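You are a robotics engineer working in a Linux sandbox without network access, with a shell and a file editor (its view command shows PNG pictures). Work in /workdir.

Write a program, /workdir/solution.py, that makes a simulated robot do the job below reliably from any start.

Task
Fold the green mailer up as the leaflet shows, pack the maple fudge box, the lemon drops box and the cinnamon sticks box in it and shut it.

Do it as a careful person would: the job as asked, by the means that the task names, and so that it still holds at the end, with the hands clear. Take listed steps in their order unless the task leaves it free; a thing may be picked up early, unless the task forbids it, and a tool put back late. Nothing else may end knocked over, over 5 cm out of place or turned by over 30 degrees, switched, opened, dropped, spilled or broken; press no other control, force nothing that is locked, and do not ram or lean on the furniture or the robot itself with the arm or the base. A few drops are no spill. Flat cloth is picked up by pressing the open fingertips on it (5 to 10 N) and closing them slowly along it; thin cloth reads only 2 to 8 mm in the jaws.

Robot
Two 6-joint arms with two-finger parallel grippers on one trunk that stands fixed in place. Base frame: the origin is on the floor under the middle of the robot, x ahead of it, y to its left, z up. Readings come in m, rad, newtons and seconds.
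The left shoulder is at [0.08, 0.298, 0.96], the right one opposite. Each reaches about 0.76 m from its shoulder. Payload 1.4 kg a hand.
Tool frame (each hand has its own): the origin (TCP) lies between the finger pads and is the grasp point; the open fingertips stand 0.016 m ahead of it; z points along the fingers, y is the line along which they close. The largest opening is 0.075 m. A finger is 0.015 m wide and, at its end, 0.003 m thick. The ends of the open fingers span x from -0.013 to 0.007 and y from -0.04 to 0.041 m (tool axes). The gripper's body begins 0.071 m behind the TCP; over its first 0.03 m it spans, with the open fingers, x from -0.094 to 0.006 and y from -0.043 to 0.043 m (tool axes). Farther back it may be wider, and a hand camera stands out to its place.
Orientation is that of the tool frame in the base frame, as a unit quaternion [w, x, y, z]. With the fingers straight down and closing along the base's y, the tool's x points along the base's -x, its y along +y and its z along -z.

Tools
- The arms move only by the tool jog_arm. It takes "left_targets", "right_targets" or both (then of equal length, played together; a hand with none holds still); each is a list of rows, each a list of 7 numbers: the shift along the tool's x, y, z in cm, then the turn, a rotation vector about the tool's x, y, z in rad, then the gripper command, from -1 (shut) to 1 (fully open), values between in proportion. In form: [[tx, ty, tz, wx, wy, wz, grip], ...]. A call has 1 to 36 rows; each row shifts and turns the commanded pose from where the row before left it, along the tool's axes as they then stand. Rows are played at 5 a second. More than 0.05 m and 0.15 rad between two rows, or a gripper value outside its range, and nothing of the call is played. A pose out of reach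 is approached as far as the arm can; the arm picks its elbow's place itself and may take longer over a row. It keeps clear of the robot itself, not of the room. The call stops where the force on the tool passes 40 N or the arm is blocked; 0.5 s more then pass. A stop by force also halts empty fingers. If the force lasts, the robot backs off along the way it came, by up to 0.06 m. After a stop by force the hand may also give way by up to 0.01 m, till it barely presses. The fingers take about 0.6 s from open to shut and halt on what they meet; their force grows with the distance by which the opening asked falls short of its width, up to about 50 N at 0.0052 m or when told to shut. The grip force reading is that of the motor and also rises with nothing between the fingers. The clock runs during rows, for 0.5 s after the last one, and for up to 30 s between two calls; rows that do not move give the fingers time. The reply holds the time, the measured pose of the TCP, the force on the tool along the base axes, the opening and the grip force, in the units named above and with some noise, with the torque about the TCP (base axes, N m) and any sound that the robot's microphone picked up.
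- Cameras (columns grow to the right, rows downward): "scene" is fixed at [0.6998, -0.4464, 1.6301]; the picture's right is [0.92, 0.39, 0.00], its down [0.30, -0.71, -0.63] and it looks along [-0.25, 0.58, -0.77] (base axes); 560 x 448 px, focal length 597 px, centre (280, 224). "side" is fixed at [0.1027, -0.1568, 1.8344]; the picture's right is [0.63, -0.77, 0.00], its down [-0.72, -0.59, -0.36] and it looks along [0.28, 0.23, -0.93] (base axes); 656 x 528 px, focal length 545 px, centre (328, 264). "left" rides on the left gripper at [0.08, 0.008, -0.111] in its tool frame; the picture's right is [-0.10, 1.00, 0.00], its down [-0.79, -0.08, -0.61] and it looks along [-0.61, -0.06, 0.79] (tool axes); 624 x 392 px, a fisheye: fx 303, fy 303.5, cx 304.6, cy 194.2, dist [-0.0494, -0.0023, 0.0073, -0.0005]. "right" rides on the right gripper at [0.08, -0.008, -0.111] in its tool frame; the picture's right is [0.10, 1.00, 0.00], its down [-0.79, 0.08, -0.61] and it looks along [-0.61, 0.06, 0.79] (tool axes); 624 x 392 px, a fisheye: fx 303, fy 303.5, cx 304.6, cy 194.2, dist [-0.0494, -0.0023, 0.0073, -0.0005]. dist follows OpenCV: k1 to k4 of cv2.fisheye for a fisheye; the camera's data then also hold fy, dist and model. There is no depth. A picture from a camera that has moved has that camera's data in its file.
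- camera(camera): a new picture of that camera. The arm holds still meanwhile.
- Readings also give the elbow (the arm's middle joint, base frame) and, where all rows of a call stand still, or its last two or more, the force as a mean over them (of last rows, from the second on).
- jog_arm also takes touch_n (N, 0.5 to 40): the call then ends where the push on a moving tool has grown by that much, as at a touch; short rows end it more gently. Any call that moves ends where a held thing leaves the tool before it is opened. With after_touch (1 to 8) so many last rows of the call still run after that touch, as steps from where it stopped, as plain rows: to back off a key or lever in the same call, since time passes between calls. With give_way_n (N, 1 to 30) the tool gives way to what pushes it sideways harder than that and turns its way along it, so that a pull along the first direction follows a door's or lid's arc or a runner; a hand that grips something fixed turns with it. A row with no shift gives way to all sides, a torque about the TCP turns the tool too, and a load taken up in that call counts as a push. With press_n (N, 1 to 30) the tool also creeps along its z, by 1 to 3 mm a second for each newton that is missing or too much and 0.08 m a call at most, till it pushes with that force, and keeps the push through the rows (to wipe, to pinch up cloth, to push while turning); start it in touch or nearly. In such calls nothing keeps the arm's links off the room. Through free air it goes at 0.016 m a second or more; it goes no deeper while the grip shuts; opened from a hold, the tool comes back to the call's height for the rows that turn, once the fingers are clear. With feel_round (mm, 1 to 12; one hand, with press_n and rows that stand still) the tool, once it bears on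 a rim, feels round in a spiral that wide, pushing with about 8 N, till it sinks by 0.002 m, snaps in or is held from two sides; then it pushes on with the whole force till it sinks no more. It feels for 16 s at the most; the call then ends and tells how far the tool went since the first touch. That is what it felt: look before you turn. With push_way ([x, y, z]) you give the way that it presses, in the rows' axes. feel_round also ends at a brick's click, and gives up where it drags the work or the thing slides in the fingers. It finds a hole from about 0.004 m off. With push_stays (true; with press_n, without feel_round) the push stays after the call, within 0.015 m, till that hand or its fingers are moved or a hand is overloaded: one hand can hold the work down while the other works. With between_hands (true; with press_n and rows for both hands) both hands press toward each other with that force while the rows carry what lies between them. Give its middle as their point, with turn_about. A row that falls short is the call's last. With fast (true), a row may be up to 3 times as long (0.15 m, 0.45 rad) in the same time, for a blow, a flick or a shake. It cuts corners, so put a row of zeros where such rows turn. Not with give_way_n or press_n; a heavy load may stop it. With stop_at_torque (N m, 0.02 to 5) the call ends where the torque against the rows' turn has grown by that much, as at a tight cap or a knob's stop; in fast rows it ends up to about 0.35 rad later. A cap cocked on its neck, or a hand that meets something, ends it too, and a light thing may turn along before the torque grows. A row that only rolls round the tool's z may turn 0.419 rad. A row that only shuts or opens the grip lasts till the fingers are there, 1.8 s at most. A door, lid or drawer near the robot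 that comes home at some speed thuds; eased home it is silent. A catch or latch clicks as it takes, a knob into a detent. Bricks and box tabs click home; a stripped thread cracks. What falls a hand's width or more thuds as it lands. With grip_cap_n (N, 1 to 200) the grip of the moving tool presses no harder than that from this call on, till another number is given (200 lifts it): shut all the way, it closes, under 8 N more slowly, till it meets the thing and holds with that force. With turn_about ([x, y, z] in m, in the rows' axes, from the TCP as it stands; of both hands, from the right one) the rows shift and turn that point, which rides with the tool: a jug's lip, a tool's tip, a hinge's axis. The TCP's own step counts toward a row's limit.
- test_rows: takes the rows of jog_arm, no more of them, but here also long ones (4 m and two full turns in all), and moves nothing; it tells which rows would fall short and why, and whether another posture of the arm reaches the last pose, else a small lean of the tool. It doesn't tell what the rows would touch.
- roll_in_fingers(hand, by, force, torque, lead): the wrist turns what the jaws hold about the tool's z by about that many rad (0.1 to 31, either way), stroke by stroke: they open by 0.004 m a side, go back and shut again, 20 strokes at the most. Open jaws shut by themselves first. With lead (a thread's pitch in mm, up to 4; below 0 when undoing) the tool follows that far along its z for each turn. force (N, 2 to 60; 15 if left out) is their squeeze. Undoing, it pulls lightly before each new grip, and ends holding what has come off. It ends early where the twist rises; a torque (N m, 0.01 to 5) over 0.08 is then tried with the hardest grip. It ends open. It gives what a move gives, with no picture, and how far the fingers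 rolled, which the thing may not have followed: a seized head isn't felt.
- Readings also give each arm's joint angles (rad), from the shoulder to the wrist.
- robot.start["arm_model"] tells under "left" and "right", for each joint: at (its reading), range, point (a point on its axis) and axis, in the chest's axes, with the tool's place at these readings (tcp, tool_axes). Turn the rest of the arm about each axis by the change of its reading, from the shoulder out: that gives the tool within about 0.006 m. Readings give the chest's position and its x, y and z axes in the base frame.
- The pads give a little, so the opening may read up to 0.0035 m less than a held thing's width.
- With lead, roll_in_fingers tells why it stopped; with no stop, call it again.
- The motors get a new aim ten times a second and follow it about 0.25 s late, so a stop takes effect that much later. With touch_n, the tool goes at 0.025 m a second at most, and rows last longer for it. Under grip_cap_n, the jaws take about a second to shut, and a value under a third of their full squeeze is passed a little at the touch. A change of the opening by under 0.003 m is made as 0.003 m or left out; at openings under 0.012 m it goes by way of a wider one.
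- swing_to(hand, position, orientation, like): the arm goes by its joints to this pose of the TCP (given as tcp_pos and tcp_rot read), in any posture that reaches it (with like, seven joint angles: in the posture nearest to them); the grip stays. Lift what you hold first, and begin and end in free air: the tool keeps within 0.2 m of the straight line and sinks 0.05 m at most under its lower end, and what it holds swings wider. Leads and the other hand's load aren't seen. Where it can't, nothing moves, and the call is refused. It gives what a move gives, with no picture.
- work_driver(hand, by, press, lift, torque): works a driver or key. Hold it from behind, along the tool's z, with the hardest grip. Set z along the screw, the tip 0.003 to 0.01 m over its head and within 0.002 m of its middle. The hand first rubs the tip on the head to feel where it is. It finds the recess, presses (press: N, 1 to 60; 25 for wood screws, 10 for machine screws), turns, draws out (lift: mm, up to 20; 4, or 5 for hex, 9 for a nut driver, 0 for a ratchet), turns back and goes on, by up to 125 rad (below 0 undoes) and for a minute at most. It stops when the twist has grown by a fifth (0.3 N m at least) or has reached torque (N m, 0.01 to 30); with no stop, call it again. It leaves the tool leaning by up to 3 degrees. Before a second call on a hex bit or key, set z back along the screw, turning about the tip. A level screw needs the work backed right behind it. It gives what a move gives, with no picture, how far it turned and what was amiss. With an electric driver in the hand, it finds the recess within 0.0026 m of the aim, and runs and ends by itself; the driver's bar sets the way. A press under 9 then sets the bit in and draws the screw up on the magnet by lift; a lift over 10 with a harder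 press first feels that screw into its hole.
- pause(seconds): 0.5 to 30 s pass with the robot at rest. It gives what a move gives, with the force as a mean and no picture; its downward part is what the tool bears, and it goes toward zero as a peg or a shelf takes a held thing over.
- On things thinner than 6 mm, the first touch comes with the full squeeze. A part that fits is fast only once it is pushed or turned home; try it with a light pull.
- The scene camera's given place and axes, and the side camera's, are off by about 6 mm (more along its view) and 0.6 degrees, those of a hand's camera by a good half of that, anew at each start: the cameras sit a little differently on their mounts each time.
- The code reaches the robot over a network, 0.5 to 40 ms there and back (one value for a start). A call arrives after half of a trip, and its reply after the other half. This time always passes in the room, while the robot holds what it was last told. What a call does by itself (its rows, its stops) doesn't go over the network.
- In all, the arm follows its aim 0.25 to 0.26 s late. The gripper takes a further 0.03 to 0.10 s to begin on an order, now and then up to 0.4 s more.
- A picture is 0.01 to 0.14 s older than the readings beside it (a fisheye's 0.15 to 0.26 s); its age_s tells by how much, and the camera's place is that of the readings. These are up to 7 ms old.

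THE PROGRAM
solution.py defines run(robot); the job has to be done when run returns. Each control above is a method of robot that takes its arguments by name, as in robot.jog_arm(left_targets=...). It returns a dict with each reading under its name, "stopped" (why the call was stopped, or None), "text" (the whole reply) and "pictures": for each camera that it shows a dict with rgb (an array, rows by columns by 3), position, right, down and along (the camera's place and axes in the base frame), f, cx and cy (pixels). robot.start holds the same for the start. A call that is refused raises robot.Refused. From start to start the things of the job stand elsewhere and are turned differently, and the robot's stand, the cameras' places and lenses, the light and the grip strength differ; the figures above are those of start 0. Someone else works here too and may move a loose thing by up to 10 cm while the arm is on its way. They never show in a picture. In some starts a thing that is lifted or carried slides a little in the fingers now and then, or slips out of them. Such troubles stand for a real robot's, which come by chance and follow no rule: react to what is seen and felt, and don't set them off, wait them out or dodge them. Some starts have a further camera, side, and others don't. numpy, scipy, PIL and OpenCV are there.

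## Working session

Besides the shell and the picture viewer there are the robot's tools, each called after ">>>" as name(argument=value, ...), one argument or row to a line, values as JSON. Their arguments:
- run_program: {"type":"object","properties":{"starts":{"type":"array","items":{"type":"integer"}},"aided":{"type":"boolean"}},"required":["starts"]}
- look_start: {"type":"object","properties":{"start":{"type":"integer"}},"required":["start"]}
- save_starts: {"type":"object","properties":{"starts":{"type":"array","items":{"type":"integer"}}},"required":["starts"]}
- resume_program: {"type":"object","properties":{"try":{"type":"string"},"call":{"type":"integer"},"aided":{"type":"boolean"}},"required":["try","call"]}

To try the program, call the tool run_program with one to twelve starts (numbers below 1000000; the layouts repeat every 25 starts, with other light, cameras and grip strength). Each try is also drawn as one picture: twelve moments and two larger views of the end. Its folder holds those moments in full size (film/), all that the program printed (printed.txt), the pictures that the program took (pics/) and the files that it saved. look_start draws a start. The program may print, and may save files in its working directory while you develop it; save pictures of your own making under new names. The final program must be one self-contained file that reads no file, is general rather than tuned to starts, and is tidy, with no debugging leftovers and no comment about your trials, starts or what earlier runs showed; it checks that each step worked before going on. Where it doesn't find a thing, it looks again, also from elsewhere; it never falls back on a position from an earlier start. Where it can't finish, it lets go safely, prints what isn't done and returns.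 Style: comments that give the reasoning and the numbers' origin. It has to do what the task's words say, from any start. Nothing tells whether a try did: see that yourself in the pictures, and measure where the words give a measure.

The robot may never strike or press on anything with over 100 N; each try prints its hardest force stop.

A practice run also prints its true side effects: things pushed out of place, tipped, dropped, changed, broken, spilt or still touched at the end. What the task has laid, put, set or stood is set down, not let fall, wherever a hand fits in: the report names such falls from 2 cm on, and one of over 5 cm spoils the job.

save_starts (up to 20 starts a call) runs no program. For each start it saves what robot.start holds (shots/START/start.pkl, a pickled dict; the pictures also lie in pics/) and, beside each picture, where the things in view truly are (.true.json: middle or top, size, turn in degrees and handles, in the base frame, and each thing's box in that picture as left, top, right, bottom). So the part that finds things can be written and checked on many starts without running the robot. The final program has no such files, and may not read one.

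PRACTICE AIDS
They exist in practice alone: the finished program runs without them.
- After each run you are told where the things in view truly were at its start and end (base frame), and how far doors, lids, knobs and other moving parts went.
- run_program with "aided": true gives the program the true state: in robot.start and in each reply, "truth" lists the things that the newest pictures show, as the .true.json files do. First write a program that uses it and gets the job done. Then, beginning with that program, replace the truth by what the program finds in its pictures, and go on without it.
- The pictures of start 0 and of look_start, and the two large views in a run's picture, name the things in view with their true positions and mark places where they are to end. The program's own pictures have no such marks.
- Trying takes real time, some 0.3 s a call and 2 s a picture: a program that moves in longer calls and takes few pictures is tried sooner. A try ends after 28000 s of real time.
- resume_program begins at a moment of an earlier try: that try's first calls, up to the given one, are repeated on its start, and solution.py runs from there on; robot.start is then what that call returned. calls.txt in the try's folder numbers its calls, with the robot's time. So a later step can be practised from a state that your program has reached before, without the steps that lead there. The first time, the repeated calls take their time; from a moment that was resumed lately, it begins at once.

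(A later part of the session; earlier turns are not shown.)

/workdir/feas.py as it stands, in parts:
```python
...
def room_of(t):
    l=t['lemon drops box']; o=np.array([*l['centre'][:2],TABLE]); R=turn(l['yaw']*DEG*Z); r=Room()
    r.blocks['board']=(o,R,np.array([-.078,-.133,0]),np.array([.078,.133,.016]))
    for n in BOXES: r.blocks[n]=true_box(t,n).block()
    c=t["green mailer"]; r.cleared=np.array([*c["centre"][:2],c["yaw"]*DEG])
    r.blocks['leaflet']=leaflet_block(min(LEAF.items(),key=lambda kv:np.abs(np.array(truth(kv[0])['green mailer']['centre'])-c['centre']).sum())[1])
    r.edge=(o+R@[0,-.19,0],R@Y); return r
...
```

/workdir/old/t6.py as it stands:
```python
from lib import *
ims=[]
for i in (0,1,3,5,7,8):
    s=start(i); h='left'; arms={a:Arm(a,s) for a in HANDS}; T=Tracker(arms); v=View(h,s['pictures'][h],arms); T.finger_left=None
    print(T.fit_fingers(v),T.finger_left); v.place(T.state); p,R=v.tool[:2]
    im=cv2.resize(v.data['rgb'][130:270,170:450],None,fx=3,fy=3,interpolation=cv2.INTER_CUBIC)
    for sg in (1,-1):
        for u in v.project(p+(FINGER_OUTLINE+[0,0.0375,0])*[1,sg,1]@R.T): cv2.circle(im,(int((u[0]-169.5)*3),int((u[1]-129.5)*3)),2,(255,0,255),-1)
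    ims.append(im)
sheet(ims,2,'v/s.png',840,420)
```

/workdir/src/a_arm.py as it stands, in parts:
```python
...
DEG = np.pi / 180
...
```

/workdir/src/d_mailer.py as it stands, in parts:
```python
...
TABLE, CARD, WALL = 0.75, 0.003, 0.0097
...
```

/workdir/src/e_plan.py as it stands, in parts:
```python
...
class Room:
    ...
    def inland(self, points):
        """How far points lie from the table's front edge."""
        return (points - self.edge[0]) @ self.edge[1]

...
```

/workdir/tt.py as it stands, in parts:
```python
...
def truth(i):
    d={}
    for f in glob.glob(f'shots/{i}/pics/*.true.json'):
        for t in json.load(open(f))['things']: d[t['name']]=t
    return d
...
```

```bash
cd /workdir && cat src/dbg.py; ls old/exp
```

```text
import pickle
np.set_printoptions(precision=3, suppress=True, linewidth=200, formatter={'float':lambda v:f'{v:.4g}' if abs(v)>1e-4 else '0'})
LOG=[]; PREV={}
class Spy:
    def __init__(s,robot): s.robot=robot; s.start=robot.start; s.Refused=robot.Refused; s.last=robot.start; s.truth={}; s.note(robot.start); s.n=0; s.keys=set()
    def note(s,r):
        for t in r.get('truth') or []: s.truth[t['name']]=t
    def __getattr__(s,k):
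        f=getattr(s.robot,k)
        def g(**kw):
            r=f(**kw); s.note(r); s.n+=1
            for a in r:
                if a not in s.start and a not in s.keys and a not in('taken','left_mean force','right_mean force') and not any(x in a for x in('allow a turn','stopped in','out of reach','stops so far')): print('  KEY',s.n,a[:60],str(r[a])[:80]); s.keys.update([a] if 'mean' in a or a in('stopped','text') else [])
            if 'left_tcp_pos' in r: s.last={a:b for a,b in r.items() if a not in('pictures','truth','text')}
            LOG.append(dict(call=k,n=s.n,kw=kw if k=='camera' else None,r=s.last,truth=dict(s.truth),fresh=[t['name'] for t in r.get('truth') or []],pic=r['pictures'][kw['camera']] if k=='camera' else None,text=r.get('text','')[-300:] if k!='camera' else ''))
            return r
        return g
    def ang(s): return {k[13:]:t['now'] for k,t in s.truth.items() if 'now' in t and abs(t['now'])>0.3}
    def frame(s):
        m=s.truth['green mailer']; return np.array([*m['centre'][:2],0.75]),turn([0,0,m['yaw']*DEG])
def savelog(): pickle.dump(LOG,open('log.pkl','wb'))
def tname(n):
    s={'L':'left ','R':'right '}.get(n[-1],''); n=n[:-2] if s else n
    return 'green mailer '+s+{'front':'front wall','back':'back wall','tuck':'tuck flap','wing':'lid wing','outer':'outer wall','top':'wall top','inner':'inner wall'}.get(n,n)
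def true_mailer(tr,fresh=None):
    m=tr['green mailer']; st=np.zeros(6+len(CREASES)); st[:2]=m['centre'][:2]; st[5]=m['yaw']*DEG
    for n in CREASES:
        if tname(n) in tr: st[INDEX[n]]=tr[tname(n)]['now']*DEG
    if fresh:
        ax=turn(st[5]*Z); get=lambda n,k:np.array(tr[tname(n)][k]); has=lambda n:tname(n) in fresh
        def el(n,sg):
            a=ax.T@get(n,'axis')*(-SIDES[n[-1]]); a=a*sg; return np.arctan2(a[2],a[1]*sg)
        for wall,sg in(('back',1),('front',-1)):
            for sd in 'LR':
                if not has(wall) and has(f'{wall} ear {sd}'): st[INDEX[wall]]=el(f'{wall} ear {sd}',sg)
        if not(has('back') or has('back ear L') or has('back ear R')) and has('lid'):
            a=ax.T@(get('lid','pivot')-[*st[:2],TABLE+.0015]); st[INDEX['back']]=np.arctan2(a[2],a[1]-.0566)
        for sd in 'LR':
            if not has('lid') and has('wing '+sd): st[INDEX['lid']]=(el('wing '+sd,1)+1)%(2*np.pi)-1-st[INDEX['back']]
        for n in ('front','back','lid'):
            if not has(n): tr[tname(n)]={**tr.get(tname(n),{}),'now':round(st[INDEX[n]]/DEG,1)}
        M=Mailer(st); A=[];B=[]
        for n in CREASES:
            if tname(n) in fresh:
                P=PANELS[n]; R,t=M.frames[n]; v=t+R@(P.crease+P.axis*dot(P.middle-P.crease,P.axis))
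                if n[:-2] in('outer','top','inner') or n in('front','back','lid','tuck'): A.append(v[:2]-st[:2]); B.append(np.array(tr[tname(n)]['pivot'][:2])-st[:2])
        if A:
            A=np.array(A);B=np.array(B); st[5]+=np.sum(A[:,0]*B[:,1]-A[:,1]*B[:,0])/(np.sum(A*A)+0.004)
    return Mailer(st)
def tm(robot): return true_mailer(robot.truth,LOG[-1]['fresh'] if LOG else [t['name'] for t in robot.start.get('truth') or []])
def angs(robot):
    t=tm(robot); fr=LOG[-1]['fresh'] if LOG else []; ab=lambda n:n.replace('front ear ','fe').replace('back ear ','be').replace(' ','')
    ch=[n for n in CREASES if abs(t.angle(n)-PREV.get(n,0))>1.5]; PREV.update({n:t.angle(n) for n in ch})
    return ' '.join(f"{ab(n)}{'=' if tname(n) in fr else '~'}{t.angle(n):.0f}" for n in ch)+(f" TILT{robot.truth['green mailer']['tilt']}" if robot.truth['green mailer']['tilt']>1 else '')
def cmp(w,tag=''):
    t=tm(w.robot); m=w.mailer; fr=LOG[-1]['fresh']
    print(tag,'n',w.robot.n,'pose err',((m.state[:2]-t.state[:2])*1000).round(1),round((m.yaw-t.yaw)/DEG,1),{n:(round(t.angle(n),1),round(m.angle(n),1)) for n in CREASES if tname(n) in fr and abs(m.angle(n)-t.angle(n))>1.5})
def sync(w,pose=True):
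    t=tm(w.robot)
    fr=LOG[-1]['fresh'] if LOG else [x['name'] for x in w.robot.start.get('truth') or []]
    for n in CREASES: w.eyes.expect({n:t.angle(n)},0.5 if tname(n) in fr else 4)
    if pose:
        for k,s in ((0,0.0007),(1,0.0007),(5,0.003)): w.eyes.reset(k,t.state[k],s)
def loc(w,p): m=w.mailer; return (m.axes.T@(p-m.origin)*1000).round(1)
def calib(w):
    sync(w); aid_room(w)
    for h in HANDS: w.park(h)
    w.look('scene','side')
    for h in HANDS:
        m=w.mailer
        w.view_from(h,m.at(0,60,0),[0.2,0.23],lambda s:0.015*(1+s[:,2]),aim=-0.1)
        v=w.views([h]); ok=w.eyes.fit_fingers(v[0]); st,sp,e,f=w.eyes.fit(v); w.eyes.accept(st,sp); print(h,ok,e.sum(),f.sum(),w.eyes.left)
        for x,y in ((-110,-60),(110,-60)):
            w.view_from(h,m.at(x,y,0),[0.2,0.25]); e,f=w.look(h); print(h,e.sum(),f.sum(),w.eyes.left,w.arms[h].error*1000)
        w.park(h)
    cmp(w)
def _note(w,tag,stroke,step):
    A=w.arms[stroke.hand]; ax=turn(stroke.place[2]*Z); t=tm(w.robot); m=w.mailer
    print(f'{w.robot.n} {tag}: off',(-ax.T@w.miss(stroke,step)*1000).round(0),*(['rot',ro.round(0)] if np.abs(ro:=ax.T@turn_of(A.pose()[1]@stroke.pose(step)[1].T)/DEG).max()>2.5 else []),*(['w',round(A.width*1000,1)] if A.width>0.0005 else []),'F',(ax.T@A.load).round(0),*(['Ft',ft.round(0)] if np.abs(ft:=ax.T@np.linalg.solve(jacobian(stroke.hand,A.q_read).T,A.trim*STIFFNESS)[:3]).max()>2.5 else []),angs(w.robot),*(['moved',mv.round(0)] if np.abs(mv:=np.r_[loc(w,t.origin)[:2],(t.yaw-m.yaw)/DEG]).max()>1.5 else []),)
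Worker.note=_note
def true_box(tr,n):
    b=Box(n); t=tr[n+' box']; b.place=np.array([*t['centre'][:2],t['yaw']*DEG]); b.bottom=t['centre'][2]-0.008; return b
def aid_room(w):
    l=w.robot.truth['lemon drops box']; o=np.array([*l['centre'][:2],TABLE]); R=turn(l['yaw']*DEG*Z); r=w.room
    r.blocks['board']=(o,R,np.array([-.078,-.133,0]),np.array([.078,.133,.016]))
    for n in BOXES: r.blocks[n]=true_box(w.robot.truth,n).block()
    r.blocks['leaflet']=(o+R@[0,.28,0],R@turn(-28*DEG*X),np.array([-.66,0,0]),np.array([.02,.1,.34]))
    r.edge=(o+R@[0,-.19,0],R@Y)
def pick(w,jobs,holds=None,hands=HANDS):
    s,a,b=best_pair(w.room,jobs,holds,w.mailer.place,hands)
    print('pick',round(s*1000,1),[len(j.options) for j in jobs],*[(x.hand,x.R[:,2].round(2),x.R[:,0].round(2),(x.steps[1].point*1000).round(0)[:2]) for x in (a,b) if x])
    if a is None: raise Failed('no stroke')
    return a,b
def trace(w,S,steps,pace=0.008,tag='s',**k):
    for i,s in enumerate(steps):
        w.follow(S,[s],pace,**k); w.note(f'{tag}{i}',S,s)
def snap(w,*c):
    for n in c or ('scene',): w.picture(n)
def ckpt(w,name,**extra):
    d=dict(arms={h:dict(a.__dict__) for h,a in w.arms.items()},eyes={k:v for k,v in w.eyes.__dict__.items() if k!='arms'},room=dict(w.room.__dict__),truth=w.robot.truth,n=w.robot.n,extra=extra,
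           w={k:v for k,v in w.__dict__.items() if k not in('robot','arms','eyes','room','reply','seen')})
    pickle.dump(d,open(f'ck_{name}.pkl','wb')); print('CKPT',name,'call',w.robot.n)
CK=None
def restore(w):
    import base64
    d=pickle.loads(base64.b64decode(CK))
    w.cameras=CAMERAS
    for h,a in w.arms.items(): a.__dict__.update(d['arms'][h])
    w.eyes.__dict__.update(d['eyes']); w.room.__dict__.update(d['room']); w.__dict__.update(d['w']); w.robot.truth={**d['truth'],**w.robot.truth}; w.robot.n=d['n']
    return d['extra']
def run(robot):
    robot=Spy(robot); w=Worker(robot)
    try: main(w)
    except Failed as e: print('FAILED',e)
    finally: savelog()
def held(w,H,S):
    if H is not None: w.let_go(H)
    w.park(S[1].hand); w.park(S[0].hand); w.hold(S[1]); w.note('hold',S[1],S[1].steps[1]); sync(w); return S
def saveH(H): return (H.hand,H.R,H.tip,H.shift,H.place,H.steps[1].point)
def loadH(w,d):
    m=w.mailer.placed(); job=press_jobs(m.bent({n:0 for n in CREASES}),[d[5][:2]*1000])[0]; H=Stroke(job,d[0],0,0.01,d[4]); H.R,H.tip,H.shift=d[1:4]; return H
def solo(w,jobs,hand):
    S=best_strokes(w.room,jobs,hand,w.mailer.place,w.bulk(other(hand)))
    if not S: raise Failed(f'no stroke {[len(j.options) for j in jobs]}')
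    S=S[0]; print('solo',round(S.score*1000,1),[len(j.options) for j in jobs],S.hand,S.R[:,2].round(2),S.R[:,0].round(2)); return S
def saveS(S):
    return dict(hand=S.hand,R=S.R,tip=S.tip,shift=S.shift,place=S.place,score=S.score,steps=[{**vars(s),'mailer':s.mailer.state,'against':None} for s in S.steps])
def loadS(d):
    S=Stroke.__new__(Stroke); S.__dict__.update(d); S.steps=[Step(**{**s,'mailer':Mailer(s['mailer'])}) for s in d['steps']]; return S
VERBOSE=False
def need(ok):
    if not ok: raise Failed('need')
e12.py
e13.py
e14.py
e15.py
e16.py
e17.py
e18.py
e19.py
e20.py
e21.py
e22.py
e23.py
e24.py
e25.py
e26.py
e27.py
e28.py
e29.py
e30.py
e31.py
e32.py
e33.py
e34.py
```

```bash
cd /workdir && for n in 17 18 19 20 21 22 23; do echo "--- e$n"; cat old/exp/e$n.py; done
```

```text
--- e17
def ratchet(self, stroke, press=14):
    above, flat, *rolled, away = stroke.steps
    arm=self.arms[stroke.hand]
    hinge = unit(turn_of(rolled[-1].swing)); top = np.linalg.norm(turn_of(rolled[-1].swing))/DEG
    def at(a,opening,force=press,torque=0,**k): return flat.but(opening=opening,swing=turn(a*DEG*hinge),force=-force*Z,torque=torque*hinge,**k)
    self.take(stroke)
    wide = at(0,FULL_OPEN,0)
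    self.settle(stroke, wide.but(point=flat.point + 0.008 * Z))
    self.look(stroke.hand); stroke.place=self.mailer.place; self.note('hover',stroke,wide)
    self.settle(stroke, wide.but(point=flat.point + 0.008 * Z))
    self.follow(stroke, [wide.but(point=flat.point - 0.003 * Z)], 0.003)
    self.note('touch', stroke, wide); self.look(stroke.hand); stroke.place=self.mailer.place
    self.note('touch', stroke, wide)
    stroke.shift = -self.miss(stroke, wide)
    self.follow(stroke, [at(0,FULL_OPEN,18,-0.35)], least=4)
    self.follow(stroke, [at(0,FULL_OPEN,18,-0.35,shut=True)], least=7, grip_cap_n=9)
    for k in range(6):
        width=arm.width
        self.note('shut', stroke, at(0,width))
        if width<0.008: break
        stroke.shift = -self.miss(stroke, at(0,width))
        arc=[at(a,width,np.interp(a,[8,28],[18 if k==0 else 12,10]),0.1,shut=True) for a in (np.r_[np.arange(2,16,2),np.linspace(16,top,9)] if k==0 else np.linspace(5,top,10))]
        self.follow(stroke,arc); self.wait(3)
        self.note('rolled',stroke,arc[-1].but(opening=arm.width)); snap(self,stroke.hand)
        if arm.width<width-0.03 and k==0: raise Failed('slipped')
        width=arm.width; rel=np.degrees(np.arccos(min(1,width/0.069))); back=kept(rel+top)-rel
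        self.follow(stroke,[at(a,width,10,shut=True) for a in np.linspace(top,back,6)])
        self.note('back',stroke,at(back,arm.width))
        wide=min(FULL_OPEN,width+0.008)
        self.follow(stroke,[at(back,wide,10)],least=3); self.follow(stroke,[at(0,wide,10,0.1)],least=3)
        self.note('open',stroke,at(0,wide))
        while True:
            goal=max(0,arm.width-0.012)
            self.follow(stroke,[at(0,o,12,0.1) for o in np.linspace(arm.width,goal,3)[1:]]+[at(0,goal,12,0.1)])
            print('    close',round(goal*1000),round(arm.width*1000,1),self.reply[stroke.hand+'_grip_force'],angs(self.robot))
            if arm.width>goal+0.004 or goal==0: break
    return at
def main(w):
    calib(w); ckpt(w,'cal')
    m=w.mailer.placed()
    S,_=pick(w,pinch_jobs(m,'front',[(-45,-57),(45,-57)],('front','floor','table')))
    at=ratchet(w,S); snap(w,'scene',S.hand); sync(w); ckpt(w,'ratchet',S=(S.hand,S.R,S.tip,S.shift,S.place))
--- e18
def main(w):
    restore(w); self=w
    m=w.mailer.placed()
    stroke,_=pick(w,pinch_jobs(m,'front',[(-45,-55.5),(45,-55.5)],('front','floor','table')))
    above, flat, *rolled, away = stroke.steps
    arm=self.arms[stroke.hand]
    hinge = unit(turn_of(rolled[-1].swing)); top = np.linalg.norm(turn_of(rolled[-1].swing))/DEG
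    def at(a,opening,force=14,torque=0,**k): return flat.but(opening=opening,swing=turn(a*DEG*hinge),force=-force*Z,torque=torque*hinge,**k)
    self.take(stroke)
    wide = at(0,FULL_OPEN,0)
    self.settle(stroke, wide.but(point=flat.point + 0.008 * Z))
    self.follow(stroke, [wide.but(point=flat.point - 0.003 * Z)], 0.003)
    self.note('touch', stroke, wide); snap(w,'left')
    stroke.shift = -self.miss(stroke, wide)
    self.follow(stroke, [at(0,FULL_OPEN,18,-0.35)], least=4); self.note('press', stroke, wide); snap(w,'left')
    for cap in (6,9,12,15,20):
        self.follow(stroke, [at(0,FULL_OPEN,18,-0.35,shut=True)], least=7, grip_cap_n=cap)
        self.note(f'shut {cap} {w.reply["left_grip_force"]}', stroke, wide.but(opening=arm.width))
        if cap in(9,20): snap(w,'left')
--- e19
BT=('back ear L','back ear R','wing L','wing R','outer L','outer R','table','back')
def main(w):
    ex=restore(w); self=w
    job=pinch_jobs(Mailer(np.zeros(6+len(CREASES))),'front',[(-45,-57)],('front','floor','table'))[0]
    stroke=Stroke(job,'left',0,0.01,None); stroke.hand,stroke.R,stroke.tip,stroke.shift,_=ex['S']; stroke.place=w.mailer.place
    above, flat, *rolled, away = stroke.steps
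    arm=self.arms[stroke.hand]
    hinge = unit(turn_of(rolled[-1].swing))
    def at(a,opening=CARD,force=8,torque=0,**k): return flat.but(point=flat.point+0.002*Y,opening=opening,shut=True,swing=turn(a*DEG*hinge),force=-force*Z,torque=torque*hinge,**k)
    stroke.shift=-self.miss(stroke,at(0)); w.note('start',stroke,at(0))
    for a in (15,30,45,55,62):
        self.follow(stroke,[at(a)],least=2,grip_cap_n=9); w.note(f'roll{a}',stroke,at(a))
    snap(w); w.wait(4); w.note('peak',stroke,at(62))
    self.follow(stroke,[at(a) for a in (45,30,15,2)]); w.note('up',stroke,at(2))
    self.follow(stroke,[at(2,force=0)],least=5,grip_cap_n=30); w.note('firm',stroke,at(2))
    sync(w); stroke.place=w.mailer.place; stroke.shift=-self.miss(stroke,at(2))+0.002*Z
    path=[]
    for place in np.linspace(stroke.place,[0.341,0.186,-89*DEG],14):
        stroke.place=place; path+=self.path(stroke,[at(2,force=0)],1)[-1:]
    self.play({stroke.hand:path+path[-1:]}); w.note('carried',stroke,at(2)); print(tm(w.robot).place,stroke.place,stroke.shift)
    sync(w); stroke.place=w.mailer.place; stroke.shift=0*Z
    o=at(2,0.03,0).but(shut=False); stroke.shift=-self.miss(stroke,at(2))-0.012*w.mailer.axes[:,1]*-1
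    self.follow(stroke,[o],least=3,grip_cap_n=200); self.follow(stroke,[o.but(back=0.085)],0.02); w.note('off',stroke,o); sync(w); snap(w); ckpt(w,'front')
    m=w.mailer.placed()
    S,_=pick(w,pinch_jobs(m,'back',[(-108,55),(108,55)],BT))
    w.pinch(S); sync(w); snap(w); ckpt(w,'pinched'); m=w.mailer.placed()
    S,H=pick(w,back_jobs(m,146),press_jobs(m,[(-200,0),(200,0),(-140,0),(140,0)]))
    w.park(H.hand); w.park(S.hand); w.hold(H); w.swing_back(S); sync(w); w.let_go(H); ckpt(w,'back'); snap(w,'scene','side')
--- e20
def main(w):
    restore(w); sync(w)
    for side in 'RL':
        H=None
        for wall in ('back','front'):
            n=f'{wall} ear {side}'; m=w.mailer.placed(); s=-SIDES[side]
            S,H2=pick(w,ear_jobs(m,n,140),press_jobs(m,[(s*200,0),(s*140,0)]),[H and other(H.hand)] if H else HANDS)
            if H is None:
                H=H2; w.park(S.hand); w.hold(H)
            w.take(S)
            for i,st in enumerate(S.steps[1:-1]):
                w.track(S,[st],0.008); w.note(f'{n} {i}',S,st)
            w.track(S,[st]); w.note('again',S,st); snap(w)
            w.wait(3); w.arms[S.hand].trim=np.zeros(6)
            w.follow(S,[S.steps[-3],S.steps[-4],S.steps[-1]]); w.note('out',S,S.steps[-1]); sync(w)
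        w.let_go(H); ckpt(w,'ears'+side)
    snap(w,'scene','side')
--- e21
def main(w):
    restore(w); sync(w); m=w.mailer.placed()
    S,H=pick(w,front_jobs(m,163),press_jobs(m,[(-200,0),(200,0),(-140,0),(140,0)]))
    w.park(H.hand); w.park(S.hand); w.hold(H); w.push(S,2.5); snap(w)
    sync(w); w.let_go(H); ckpt(w,'front')
--- e22
def main(w):
    restore(w); sync(w); m=w.mailer.placed()
    J=strip_jobs(m,'R')
    S,H=pick(w,J[2:4],press_jobs(m,[(-200,0),(-140,0)]))
    w.park(S.hand); w.hold(H); w.take(S)
    st=S.steps[1].but(point=S.steps[1].point-0.022*Z); w.settle(S,st); w.note('low',S,st)
    st=st.but(point=st.point-0.026*X+0.002*Z); w.track(S,[st]); w.note('under',S,st)
    for i,st in enumerate(S.steps[2:-1]):
        w.track(S,[st],0.008,grip_cap_n=30); w.note(f's{i}',S,st)
        if i in (3,5,6,7,8): snap(w,'scene',S.hand)
    w.follow(S,[st.but(shut=True)],least=6); w.note('shut',S,st); print(w.reply['text'][-400:]); snap(w,'scene',S.hand)
    ckpt(w,'shut')
    w.follow(S,[st.but(opening=0.03,point=st.point-0.01*X)],least=3); w.follow(S,S.steps[-1:]); w.note('off',S,S.steps[-1]); snap(w,'scene','side',S.hand)
--- e23
BT=('back ear L','back ear R','wing L','wing R','outer L','outer R','table','back')
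def main(w):
    restore(w); sync(w)
    for sd,s in SIDES.items():
        m=w.mailer.placed(); S,_=pick(w,pinch_jobs(m,'inner '+sd,[(s*170.5,0)],('inner '+sd,'top '+sd,'outer '+sd,'table'))); w.pinch(S); sync(w)
    m=w.mailer.placed(); S,_=pick(w,pinch_jobs(m,'back',[(-108,55),(108,55)],BT)); w.pinch(S); sync(w); ckpt(w,'pinched'); m=w.mailer.placed()
    S,H=pick(w,back_jobs(m,124),hold_jobs(m))
    w.park(H.hand); w.park(S.hand); w.hold(H); w.swing(S); sync(w); w.let_go(H); snap(w); ckpt(w,'swung'); m=w.mailer.placed()
    S,_=pick(w,lid_jobs(m,156)); w.swing(S,2); sync(w); snap(w); ckpt(w,'back'); m=w.mailer.placed()
    S,H=pick(w,front_jobs(m,160),hold_jobs(m)); w.park(H.hand); w.park(S.hand); w.hold(H); w.push(S,3); sync(w); w.let_go(H); snap(w); ckpt(w,'front')
```

```bash
cd /workdir && for n in 24 25 26 27 28 29 30 31 32 33 34; do echo "--- e$n"; cat old/exp/e$n.py; done; cat t12.py; cat t6.py; cat feas.py; cat lib.py
```

```text
--- e24
BT=('back ear L','back ear R','wing L','wing R','outer L','outer R','table','back')
def held(w,H,S):
    if H is not None: w.let_go(H)
    w.park(S[1].hand); w.park(S[0].hand); w.hold(S[1]); w.note('hold',S[1],S[1].steps[1]); sync(w); return S
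def main(w):
    ex=restore(w)
    job=pinch_jobs(Mailer(np.zeros(6+len(CREASES))),'front',[(-45,-57)],('front','floor','table'))[0]
    S=Stroke(job,'left',0,0.01,None); S.hand,S.R,S.tip,S.shift,_=ex['S']; S.place=w.mailer.place
    w.carry(S,np.linspace(S.place,[0.355,0.225,-90*DEG],14)); sync(w); print(w.mailer.place,angs(w.robot))
    for sd,s in SIDES.items():
        m=w.mailer.placed(); S,_=pick(w,pinch_jobs(m,'inner '+sd,[(s*170.5,0)],('inner '+sd,'top '+sd,'outer '+sd,'table'))); w.pinch(S); sync(w)
    m=w.mailer.placed(); S,_=pick(w,pinch_jobs(m,'back',[(-108,55),(108,55)],BT)); w.pinch(S); sync(w); ckpt(w,'pinched'); m=w.mailer.placed()
    S,H=held(w,None,pick(w,back_jobs(m,128),hold_jobs(m,-1))); w.swing(S); sync(w); w.let_go(H); sync(w); ckpt(w,'swung'); m=w.mailer.placed()
    S,H=held(w,None,pick(w,lid_jobs(m,156),hold_jobs(m,1))); w.swing(S,2.5); sync(w); snap(w); m=w.mailer.placed()
    S,_=pick(w,front_jobs(m,154)[:1],None,['left']); w.push(S,2.5); sync(w); w.let_go(H); sync(w); snap(w); ckpt(w,'walls')
--- e25
def held(w,H,S):
    if H is not None: w.let_go(H)
    w.park(S[1].hand); w.park(S[0].hand); w.hold(S[1]); w.note('hold',S[1],S[1].steps[1]); sync(w); return S
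def main(w):
    ex=restore(w); m=w.mailer.placed()
    S,H=held(w,None,pick(w,lid_jobs(m,154),hold_jobs(m,1))); w.swing(S,2.5); sync(w); snap(w); m=w.mailer.placed()
    S,_=pick(w,front_jobs(m,155)[:1],None,['left']); w.push(S,2.5); sync(w); snap(w); ckpt(w,'walls',H=(H.R,H.tip,H.shift,H.place,H.steps[1].point))
    for wall in('back','front'):
        m=w.mailer.placed(); J=ear_jobs(m,wall+' ear L',145); print([len(j.options) for j in J])
        S=best_strokes(w.room,J,'left',m.place*0+w.mailer.place,w.bulk('right'))[0]; w.push(S); sync(w); snap(w)
    w.let_go(H); sync(w); ckpt(w,'earsL')
--- e26
def main(w):
    ex=restore(w); H=loadH(w,('right',*ex['H']))
    for wall in('back','front'):
        w.push(solo(w,ear_jobs(w.mailer.placed(),wall+' ear L',152),'left')); sync(w); snap(w)
    ckpt(w,'earsL',H=saveH(H))
    S=solo(w,strip_jobs(w.mailer.placed(),'L'),'left'); w.roll_strip(S); snap(w,'scene','left'); ckpt(w,'shutL',H=saveH(H))
--- e27
def main(w):
    ex=restore(w); H=loadH(w,ex['H'])
    S=solo(w,strip_jobs(w.mailer.placed(),'L'),'left'); print(S.steps[1].point); w.roll_strip(S); ckpt(w,'shutL',H=saveH(H))
    st=S.steps[-2]
    for dz in (3,6,9,12,15):
        w.track(S,[st.but(shut=True,point=st.point-dz*0.001*Z)]); w.note(f'down{dz}',S,st)
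    snap(w,'scene','left')
    w.follow(S,[st.but(opening=0.03)],least=4); w.note('open',S,st); w.follow(S,[st.but(opening=0.03,point=st.point+0.01*X),S.steps[-1]]); w.note('off',S,S.steps[-1]); snap(w,'scene','left')
--- e28
def main(w):
    ex=restore(w); sync(w)
    P=np.array([.345,.19,-80*DEG]); m=w.mailer.placed()
    _,_,H=best_pair(w.room,strip_jobs(m.bent({'front ear R':87,'back ear R':87}),'R'),wall_jobs(m,'L'),P,['right']); H.place=w.mailer.place
    w.take_wall(H); w.slide(H,np.linspace(H.place,P,6)); sync(w)
    for wall in('back','front'):
        w.push(solo(w,ear_jobs(w.mailer.placed(),wall+' ear R',152),'right')); sync(w); need(w.mailer.angle(wall+' ear R')>75)
    ckpt(w,'earsR',H=saveS(H))
    S=solo(w,strip_jobs(w.mailer.placed(),'R'),'right'); need(w.roll_strip(S)); sync(w); w.park('right'); snap(w); ckpt(w,'tray',H=saveS(H))
--- e29
def boxes(w):
    for n in BOXES:
        t=w.robot.truth[n+' box']; print('   ',n[:3],loc(w,np.array(t['centre'])),'yaw',round(t['yaw']-w.mailer.yaw/DEG),'tilt',t['tilt'],end='')
    print()
def main(w):
    ex=restore(w); H=loadS(ex['H']); aid_room(w); w.room.cleared=np.array([.401,.186,-44*DEG])
    print(joint_room(inverse("left",*to_room(np.array([.36,.27,-54*DEG]),*H.steps[-1].pose(H.R,H.tip))))); w.slide(H,np.linspace(H.place,[.36,.27,-54*DEG],10)); w.leave_wall(H,H.steps[-1]); w.park('left'); snap(w); sync(w); print(w.mailer.place)
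    for lv,n in enumerate(BOXES):
        for k in range(2):
            b=true_box(w.robot.truth,n); w.room.blocks.pop(n,None); plan=plan_transfer(w.room,w.mailer,b,lv); need(plan); A,B,done=plan
            print(n,A.hand,from_upright(A.R[None]).round(),A.R.T@Z,(-A.R@A.tip*1000).round(),round(A.score*1000,1),B.place,done)
            need(w.lift_box(A,b)); boxes(w); w.set_box(B,b); boxes(w); w.park(A.hand); snap(w); boxes(w)
            if done: break
    ckpt(w,'packed')
--- e30
def main(w):
    global VERBOSE; VERBOSE=True
    ex=restore(w); m=w.mailer.placed()
    S,H=pick(w,tuck_jobs(m,118),wall_jobs(m,'L')+wall_jobs(m,'R'))
    w.take_wall(H); w.bear_down(H,WALL_PRESS); sync(w); w.swing(S); sync(w); snap(w); w.leave_wall(H,H.steps[-1]); w.park(H.hand); sync(w); ckpt(w,'tuck')
    S=solo(w,wing_jobs(w.mailer.placed(),'L',115),'left'); w.push(S); sync(w); w.park('left'); snap(w); ckpt(w,'wingL')
--- e31
def main(w):
    global VERBOSE; VERBOSE=True
    ex=restore(w); w.move_mailer(np.array([.36,.18,-87*DEG])); sync(w); print(w.mailer.place)
    for sd,hand in (('L','left'),('R','right')):
        m=w.mailer.placed(); S,H=pick(w,wing_jobs(m,sd,115),handle_jobs(m),[hand]); w.park(hand)
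        w.take_wall(H); w.bear_down(H,6); sync(w); w.push(S); sync(w); w.leave_wall(H,H.steps[-1]); w.park(hand); w.park(H.hand); snap(w); sync(w); ckpt(w,'wing'+sd)
    S=solo(w,lid_push_jobs(w.mailer.placed(),45),'left'); w.push(S); sync(w); w.park('left'); snap(w)
--- e32
def main(w):
    global VERBOSE; VERBOSE=True
    ex=restore(w); w.move_mailer(np.array([.36,.2,-85*DEG])); sync(w); print(w.mailer.place)
    for sd,hand in (('L','left'),('R','right')):
        m=w.mailer.placed(); S,H=pick(w,wing_jobs(m,sd,142),handle_jobs(m),[hand]); w.park(hand)
        w.take_wall(H); w.bear_down(H,6); sync(w); w.push(S); sync(w); w.leave_wall(H,H.steps[-1]); w.park(hand); w.park(H.hand); snap(w); sync(w); ckpt(w,'wing'+sd)
--- e33
def main(w):
    global VERBOSE; VERBOSE=True
    ex=restore(w)
    for sd,hand in (('R','right'),):
        m=w.mailer.placed(); S,H=pick(w,wing_jobs(m,sd,142),handle_jobs(m),[hand]); w.park(hand)
        w.take_wall(H); w.bear_down(H,6); sync(w); w.push(S); sync(w); w.leave_wall(H,H.steps[-1]); w.park(hand); w.park(H.hand); snap(w); sync(w); ckpt(w,'wing'+sd)
    need(w.mailer.angle('wing R')>70)
    S=solo(w,shut_jobs(w.mailer.placed()),'left'); w.take(S); w.settle(S,S.steps[1],0.003)
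    for i,st in enumerate(S.steps[2:-1]):
        w.track(S,[st],0.008); w.note(f'v{i}',S,st)
        if i in (5,7): snap(w)
    w.wait(4); w.note('held',S,st); w.follow(S,S.steps[-1:]); w.note('up',S,S.steps[-1]); w.park('left'); w.wait(5); snap(w); print(angs(w.robot))
--- e34
def main(w):
    global VERBOSE; VERBOSE=False
    ex=restore(w)
    for sd,hand in (('R','right'),('L','left')):
        m=w.mailer.placed(); S,H=pick(w,wing_jobs(m,sd,162),handle_jobs(m),[hand]); w.park(hand)
        w.take_wall(H); w.bear_down(H,6); sync(w); w.push(S); sync(w); w.leave_wall(H,H.steps[-1]); w.park(hand); w.park(H.hand); sync(w)
    ckpt(w,'wings')
    need(min(w.mailer.angle('wing R'),w.mailer.angle('wing L'))>90)
    S=solo(w,shut_jobs(w.mailer.placed()),'left'); w.take(S); w.settle(S,S.steps[1],0.003)
    for i,st in enumerate(S.steps[2:-1]):
        w.track(S,[st],0.008); w.note(f'v{i}',S,st)
        if i in (7,10): snap(w)
    w.wait(4); w.note('held',S,st); w.follow(S,S.steps[-1:]); w.note('up',S,S.steps[-1]); w.park('left'); w.wait(5); snap(w); print(angs(w.robot))
from feas import *
J=FRONT[0].jobs(FLAT)
for i in range(25):
    r=room_of(truth(i)); P=r.cleared; s,a,_=best_pair(r,J,None,P)
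    if s>0.005: continue
    print(i,P,round(s*1000))
    for j in J:
        for h in HANDS:
            Q=np.array([inverse(h,*to_room(P,p,R)) for p,R in j.poses]); C=np.array([r.clearance(h,q,s.opening,None,s.mailer,P,.033 if s.force.any() else .02) for q,s in zip(Q,j.steps)]); k=C.min(0).argmax()
            if C.min(0)[k]>-.02: print('   ',h,(C[:,k]*1000).round(),'jr',joint_room(Q[:,k]).round(2),'inl',round(1000*r.inland(to_room(P,j.steps[1].point))))
from feas import *
def pl(p): return f'({p[0]:.2f},{p[1]:.2f},{p[2]/DEG:.0f})'
for i in map(int,sys.argv[1:]):
    t=truth(i); r=room_of(t); m=FLAT.placed(r.cleared); out=[pl(m.place)]
    s,a,_=best_pair(r,FRONT[0].jobs(FLAT),None,m.place); out.append(f'front {s*1000:.0f}'); m=m.bent(FRONT[0].result)
    boxes=[true_box(t,n) for n in BOXES]
    for name,folds in (('A',WALLS),('B',RIGHT_SIDE),('C',None),('D',LID)):
        t0=time.time(); ok=False
        for k,p in enumerate(folding_places(r,m,folds) if folds else packing_places(r,m,boxes)):
            legs=[] if np.all(p==m.place) else plan_slide(r,m,p)
            if legs is not None: ok=True; break
        if not ok: out.append(name+' FAIL'); p=np.array([.35,.2,-1.5]); legs=[]; k=-1
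        m=m.placed(p); s=f'{name}{pl(p)}k{k} '+''.join(l[0].hand[0] for l in legs)+f' {time.time()-t0:.0f}s '
        if folds:
            for f in folds:
                sh=m.placed(); q,a,b=best_pair(r,f.jobs(sh),f.holds and f.holds(sh),p,f.hands); s+=(a.hand[0] if a else '?')+f'{q*1000:.0f}'; m=m.bent(f.result)
        else:
            for lv,b in enumerate(boxes):
                x=Transfer(m,b,lv).plan(r,m); s+=(x[0].hand[0]+f'{x[0].score*1000:.0f}'+('' if x[2] else '*')) if x else '?'; r=r.without(b.name)
        out.append(s)
    print(i,' | '.join(out),flush=True)
from lib import *
import sys,time
LEAF=pickle.load(open('leaf.pkl','rb'))
def room_of(t):
    l=t['lemon drops box']; o=np.array([*l['centre'][:2],TABLE]); R=turn(l['yaw']*DEG*Z); r=Room()
    r.blocks['board']=(o,R,np.array([-.078,-.133,0]),np.array([.078,.133,.016]))
    for n in BOXES: r.blocks[n]=true_box(t,n).block()
    c=t["green mailer"]; r.cleared=np.array([*c["centre"][:2],c["yaw"]*DEG])
    r.blocks['leaflet']=leaflet_block(min(LEAF.items(),key=lambda kv:np.abs(np.array(truth(kv[0])['green mailer']['centre'])-c['centre']).sum())[1])
    r.edge=(o+R@[0,-.19,0],R@Y); return r
FLAT=Mailer(np.zeros(6+len(CREASES)))
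def grid(i,m=FLAT):
    t=truth(i); r=room_of(t); c=t['green mailer']; p0=np.array([*c['centre'][:2],c['yaw']*DEG])
    P=np.array([p0+[x,y,a*DEG] for x in np.arange(-.18,.19,.03) for y in np.arange(-.18,.19,.03) for a in range(-75,76,15)])
    return r,p0,P[(r.fits(m,P)>0)|(np.abs(P-p0).sum(1)<1e-6)]
def cost(P,p0): return np.hypot(*(P-p0)[:,:2].T)+0.15*np.abs((P-p0)[:,2])
def sc(r,jobs,P,hands=HANDS): return np.max([j.rank(r,h,P).max(1,initial=-1) for j in jobs for h in hands],0)
TRAYM=FLAT.bent({'front':89,'back':89,'lid':-38,**{f'{p} {s}':a for p,a in(('front ear',89.5),('back ear',89.5),('outer',90),('top',79),('inner',101)) for s in 'LR'}})
import glob as _g
for _f in sorted(_g.glob('/workdir/src/[a-w]_*.py'))+['/workdir/src/dbg.py']: exec(compile(open(_f).read(),_f,'exec'))
from tt import truth,start
from sheet import load,sheet
def overlay(view,M,k=2):
    im=cv2.resize(view.data['rgb'],None,fx=k,fy=k,interpolation=cv2.INTER_CUBIC); e=Edges(view,M)
    for u,f in zip(e.pixels,e.free): cv2.circle(im,(int((u[0]+.5)*k),int((u[1]+.5)*k)),1,(255,0,255) if f else (255,255,0),-1)
    return im
_JI=Job.__init__
def _ji(self,steps,options,tips,*a,**k):
    self.all=(options,np.broadcast_to(tips,(len(options),3))); _JI(self,steps,options,tips,*a,**k)
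Job.__init__=_ji
def why(job,n=3):
    O,T=job.all; S=np.array([hand_room(*s.pose(O,T),s.opening,s.mailer,s.touch) for s in job.steps]); print('best per step',(S.max(1)*1000).round(0))
    for k in np.argsort(-S.min(0))[:n]:
        print(' z',O[k][:,2].round(2),'x',O[k][:,0].round(2),(S[:,k]*1000).round(0))
        s=job.steps[S[:,k].argmin()]; p,R=s.pose(O[k],T[k]); c=p+HAND_BALLS[:,:3]@R.T; f=finger_points(p,R,s.opening)
        out={}
        for nme in PANELS:
            a=(s.mailer.gap(c,[nme])-HAND_BALLS[:,3]); b=min(s.mailer.gap(f,[nme]).min(),finger_gap((s.mailer.rims([nme])-p)@R,s.opening).min())
            if a.min()<0.008: out[nme+' ball%d'%a.argmin()]=round(a.min()*1000)
            if b<0.004: out[nme]=round(b*1000)
        print('   ',out,'table',round((f[:,2].min()-TABLE)*1000),round(((c[:,2]-HAND_BALLS[:,3]).min()-TABLE)*1000))
def reach(job,r,hand,P,n=2,rest=None):
    "per step: joint room (rad) and clearance (mm) of the best options"
    Q=np.array([inverse(hand,*to_room(P,p,R)) for p,R in job.poses]); J=joint_room(Q)
    C=np.array([r.clearance(hand,q,s.opening,rest,s.mailer,P) for q,s in zip(Q,job.steps)])
    for k in np.argsort(-C.min(0))[:n]:
        i=C[:,k].argmin(); print(hand,'z',job.options[k][:,2].round(2),'x',job.options[k][:,0].round(2),(C[:,k]*1000).round(0),'q',Q[i,k].round(2))
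```

```bash
cd /workdir && export OMP_NUM_THREADS=1 && (python t6.py $(seq 0 24) > t6.out 2>&1 &) ; python t12.py; python -c "
from feas import *
for i in range(25):
    r=room_of(truth(i)); print(i,r.cleared[:2].round(3),round(r.cleared[2]/DEG), 'edge',(r.edge[1]).round(2), 'inland',round(1000*r.inland(np.r_[r.cleared[:2],TABLE])))
"
```

```text
2 [0.242 0.212 -0.4363] -1000
    left [28 -6 15 27 60] jr [0.78 0.87 0.92 0.75 0.6] inl 143
4 [0.417 -0.141 -1.396] -1000
9 [0.317 0.04 -1.431] -1000
    left [0 -11 24 16 -4] jr [0.96 1.04 0.7 0.16 0] inl 127
11 [0.431 -0.176 -1.414] -1000
14 [0.319 0.226 -1.361] -1000
    left [8 -2 31 14 -2] jr [0.76 0.75 0.62 0.15 0.01] inl 123
18 [0.288 0.154 -0.9076] 4
    left [23 7 38 39 22] jr [0.7 0.78 0.67 0.35 0.22] inl 110
23 [0.388 0.165 -1.204] 1
    left [53 43 78 20 3] jr [0.7 0.68 0.76 0.2 0.05] inl 168
    left [85 75 77 7 -12] jr [1.02 1.03 0.67 0.09 -0.07] inl 131
0 [0.325 0.269] -36 edge [0.71 0.71 0] inland 180
1 [0.329 0.19] -35 edge [0.71 0.71 0] inland 177
2 [0.242 0.212] -25 edge [0.71 0.71 0] inland 181
3 [0.318 0.235] -44 edge [0.71 0.71 0] inland 201
4 [0.417 -0.141] -80 edge [1 0 0] inland 177
5 [0.312 0.151] -65 edge [0.71 0.71 0] inland 187
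6 [0.353 0.23] -42 edge [0.71 0.71 0] inland 172
7 [0.385 0.273] -49 edge [0.71 0.71 0] inland 176
8 [0.401 0.186] -44 edge [0.71 0.71 0] inland 175
9 [0.317 0.04] -82 edge [1 0 0] inland 177
10 [0.303 0.209] -48 edge [0.71 0.71 0] inland 172
11 [0.431 -0.176] -81 edge [1 0 0] inland 191
12 [0.345 0.248] -46 edge [0.71 0.71 0] inland 179
13 [0.28 0.19] -17 edge [0.71 0.71 0] inland 193
14 [0.319 0.226] -78 edge [0.71 0.71 0] inland 196
15 [0.323 0.206] -7 edge [0.71 0.71 0] inland 184
16 [0.317 0.299] -65 edge [0.71 0.71 0] inland 196
17 [0.339 0.254] -68 edge [0.71 0.71 0] inland 179
18 [0.288 0.154] -52 edge [0.71 0.71 0] inland 172
19 [0.283 0.173] -41 edge [0.71 0.71 0] inland 183
20 [0.322 0.164] -16 edge [0.71 0.71 0] inland 203
21 [0.309 0.282] -40 edge [0.71 0.71 0] inland 178
22 [0.337 0.199] -20 edge [0.71 0.71 0] inland 189
23 [0.388 0.165] -69 edge [0.71 0.71 0] inland 201
24 [0.355 0.204] -64 edge [0.71 0.71 0] inland 206
```

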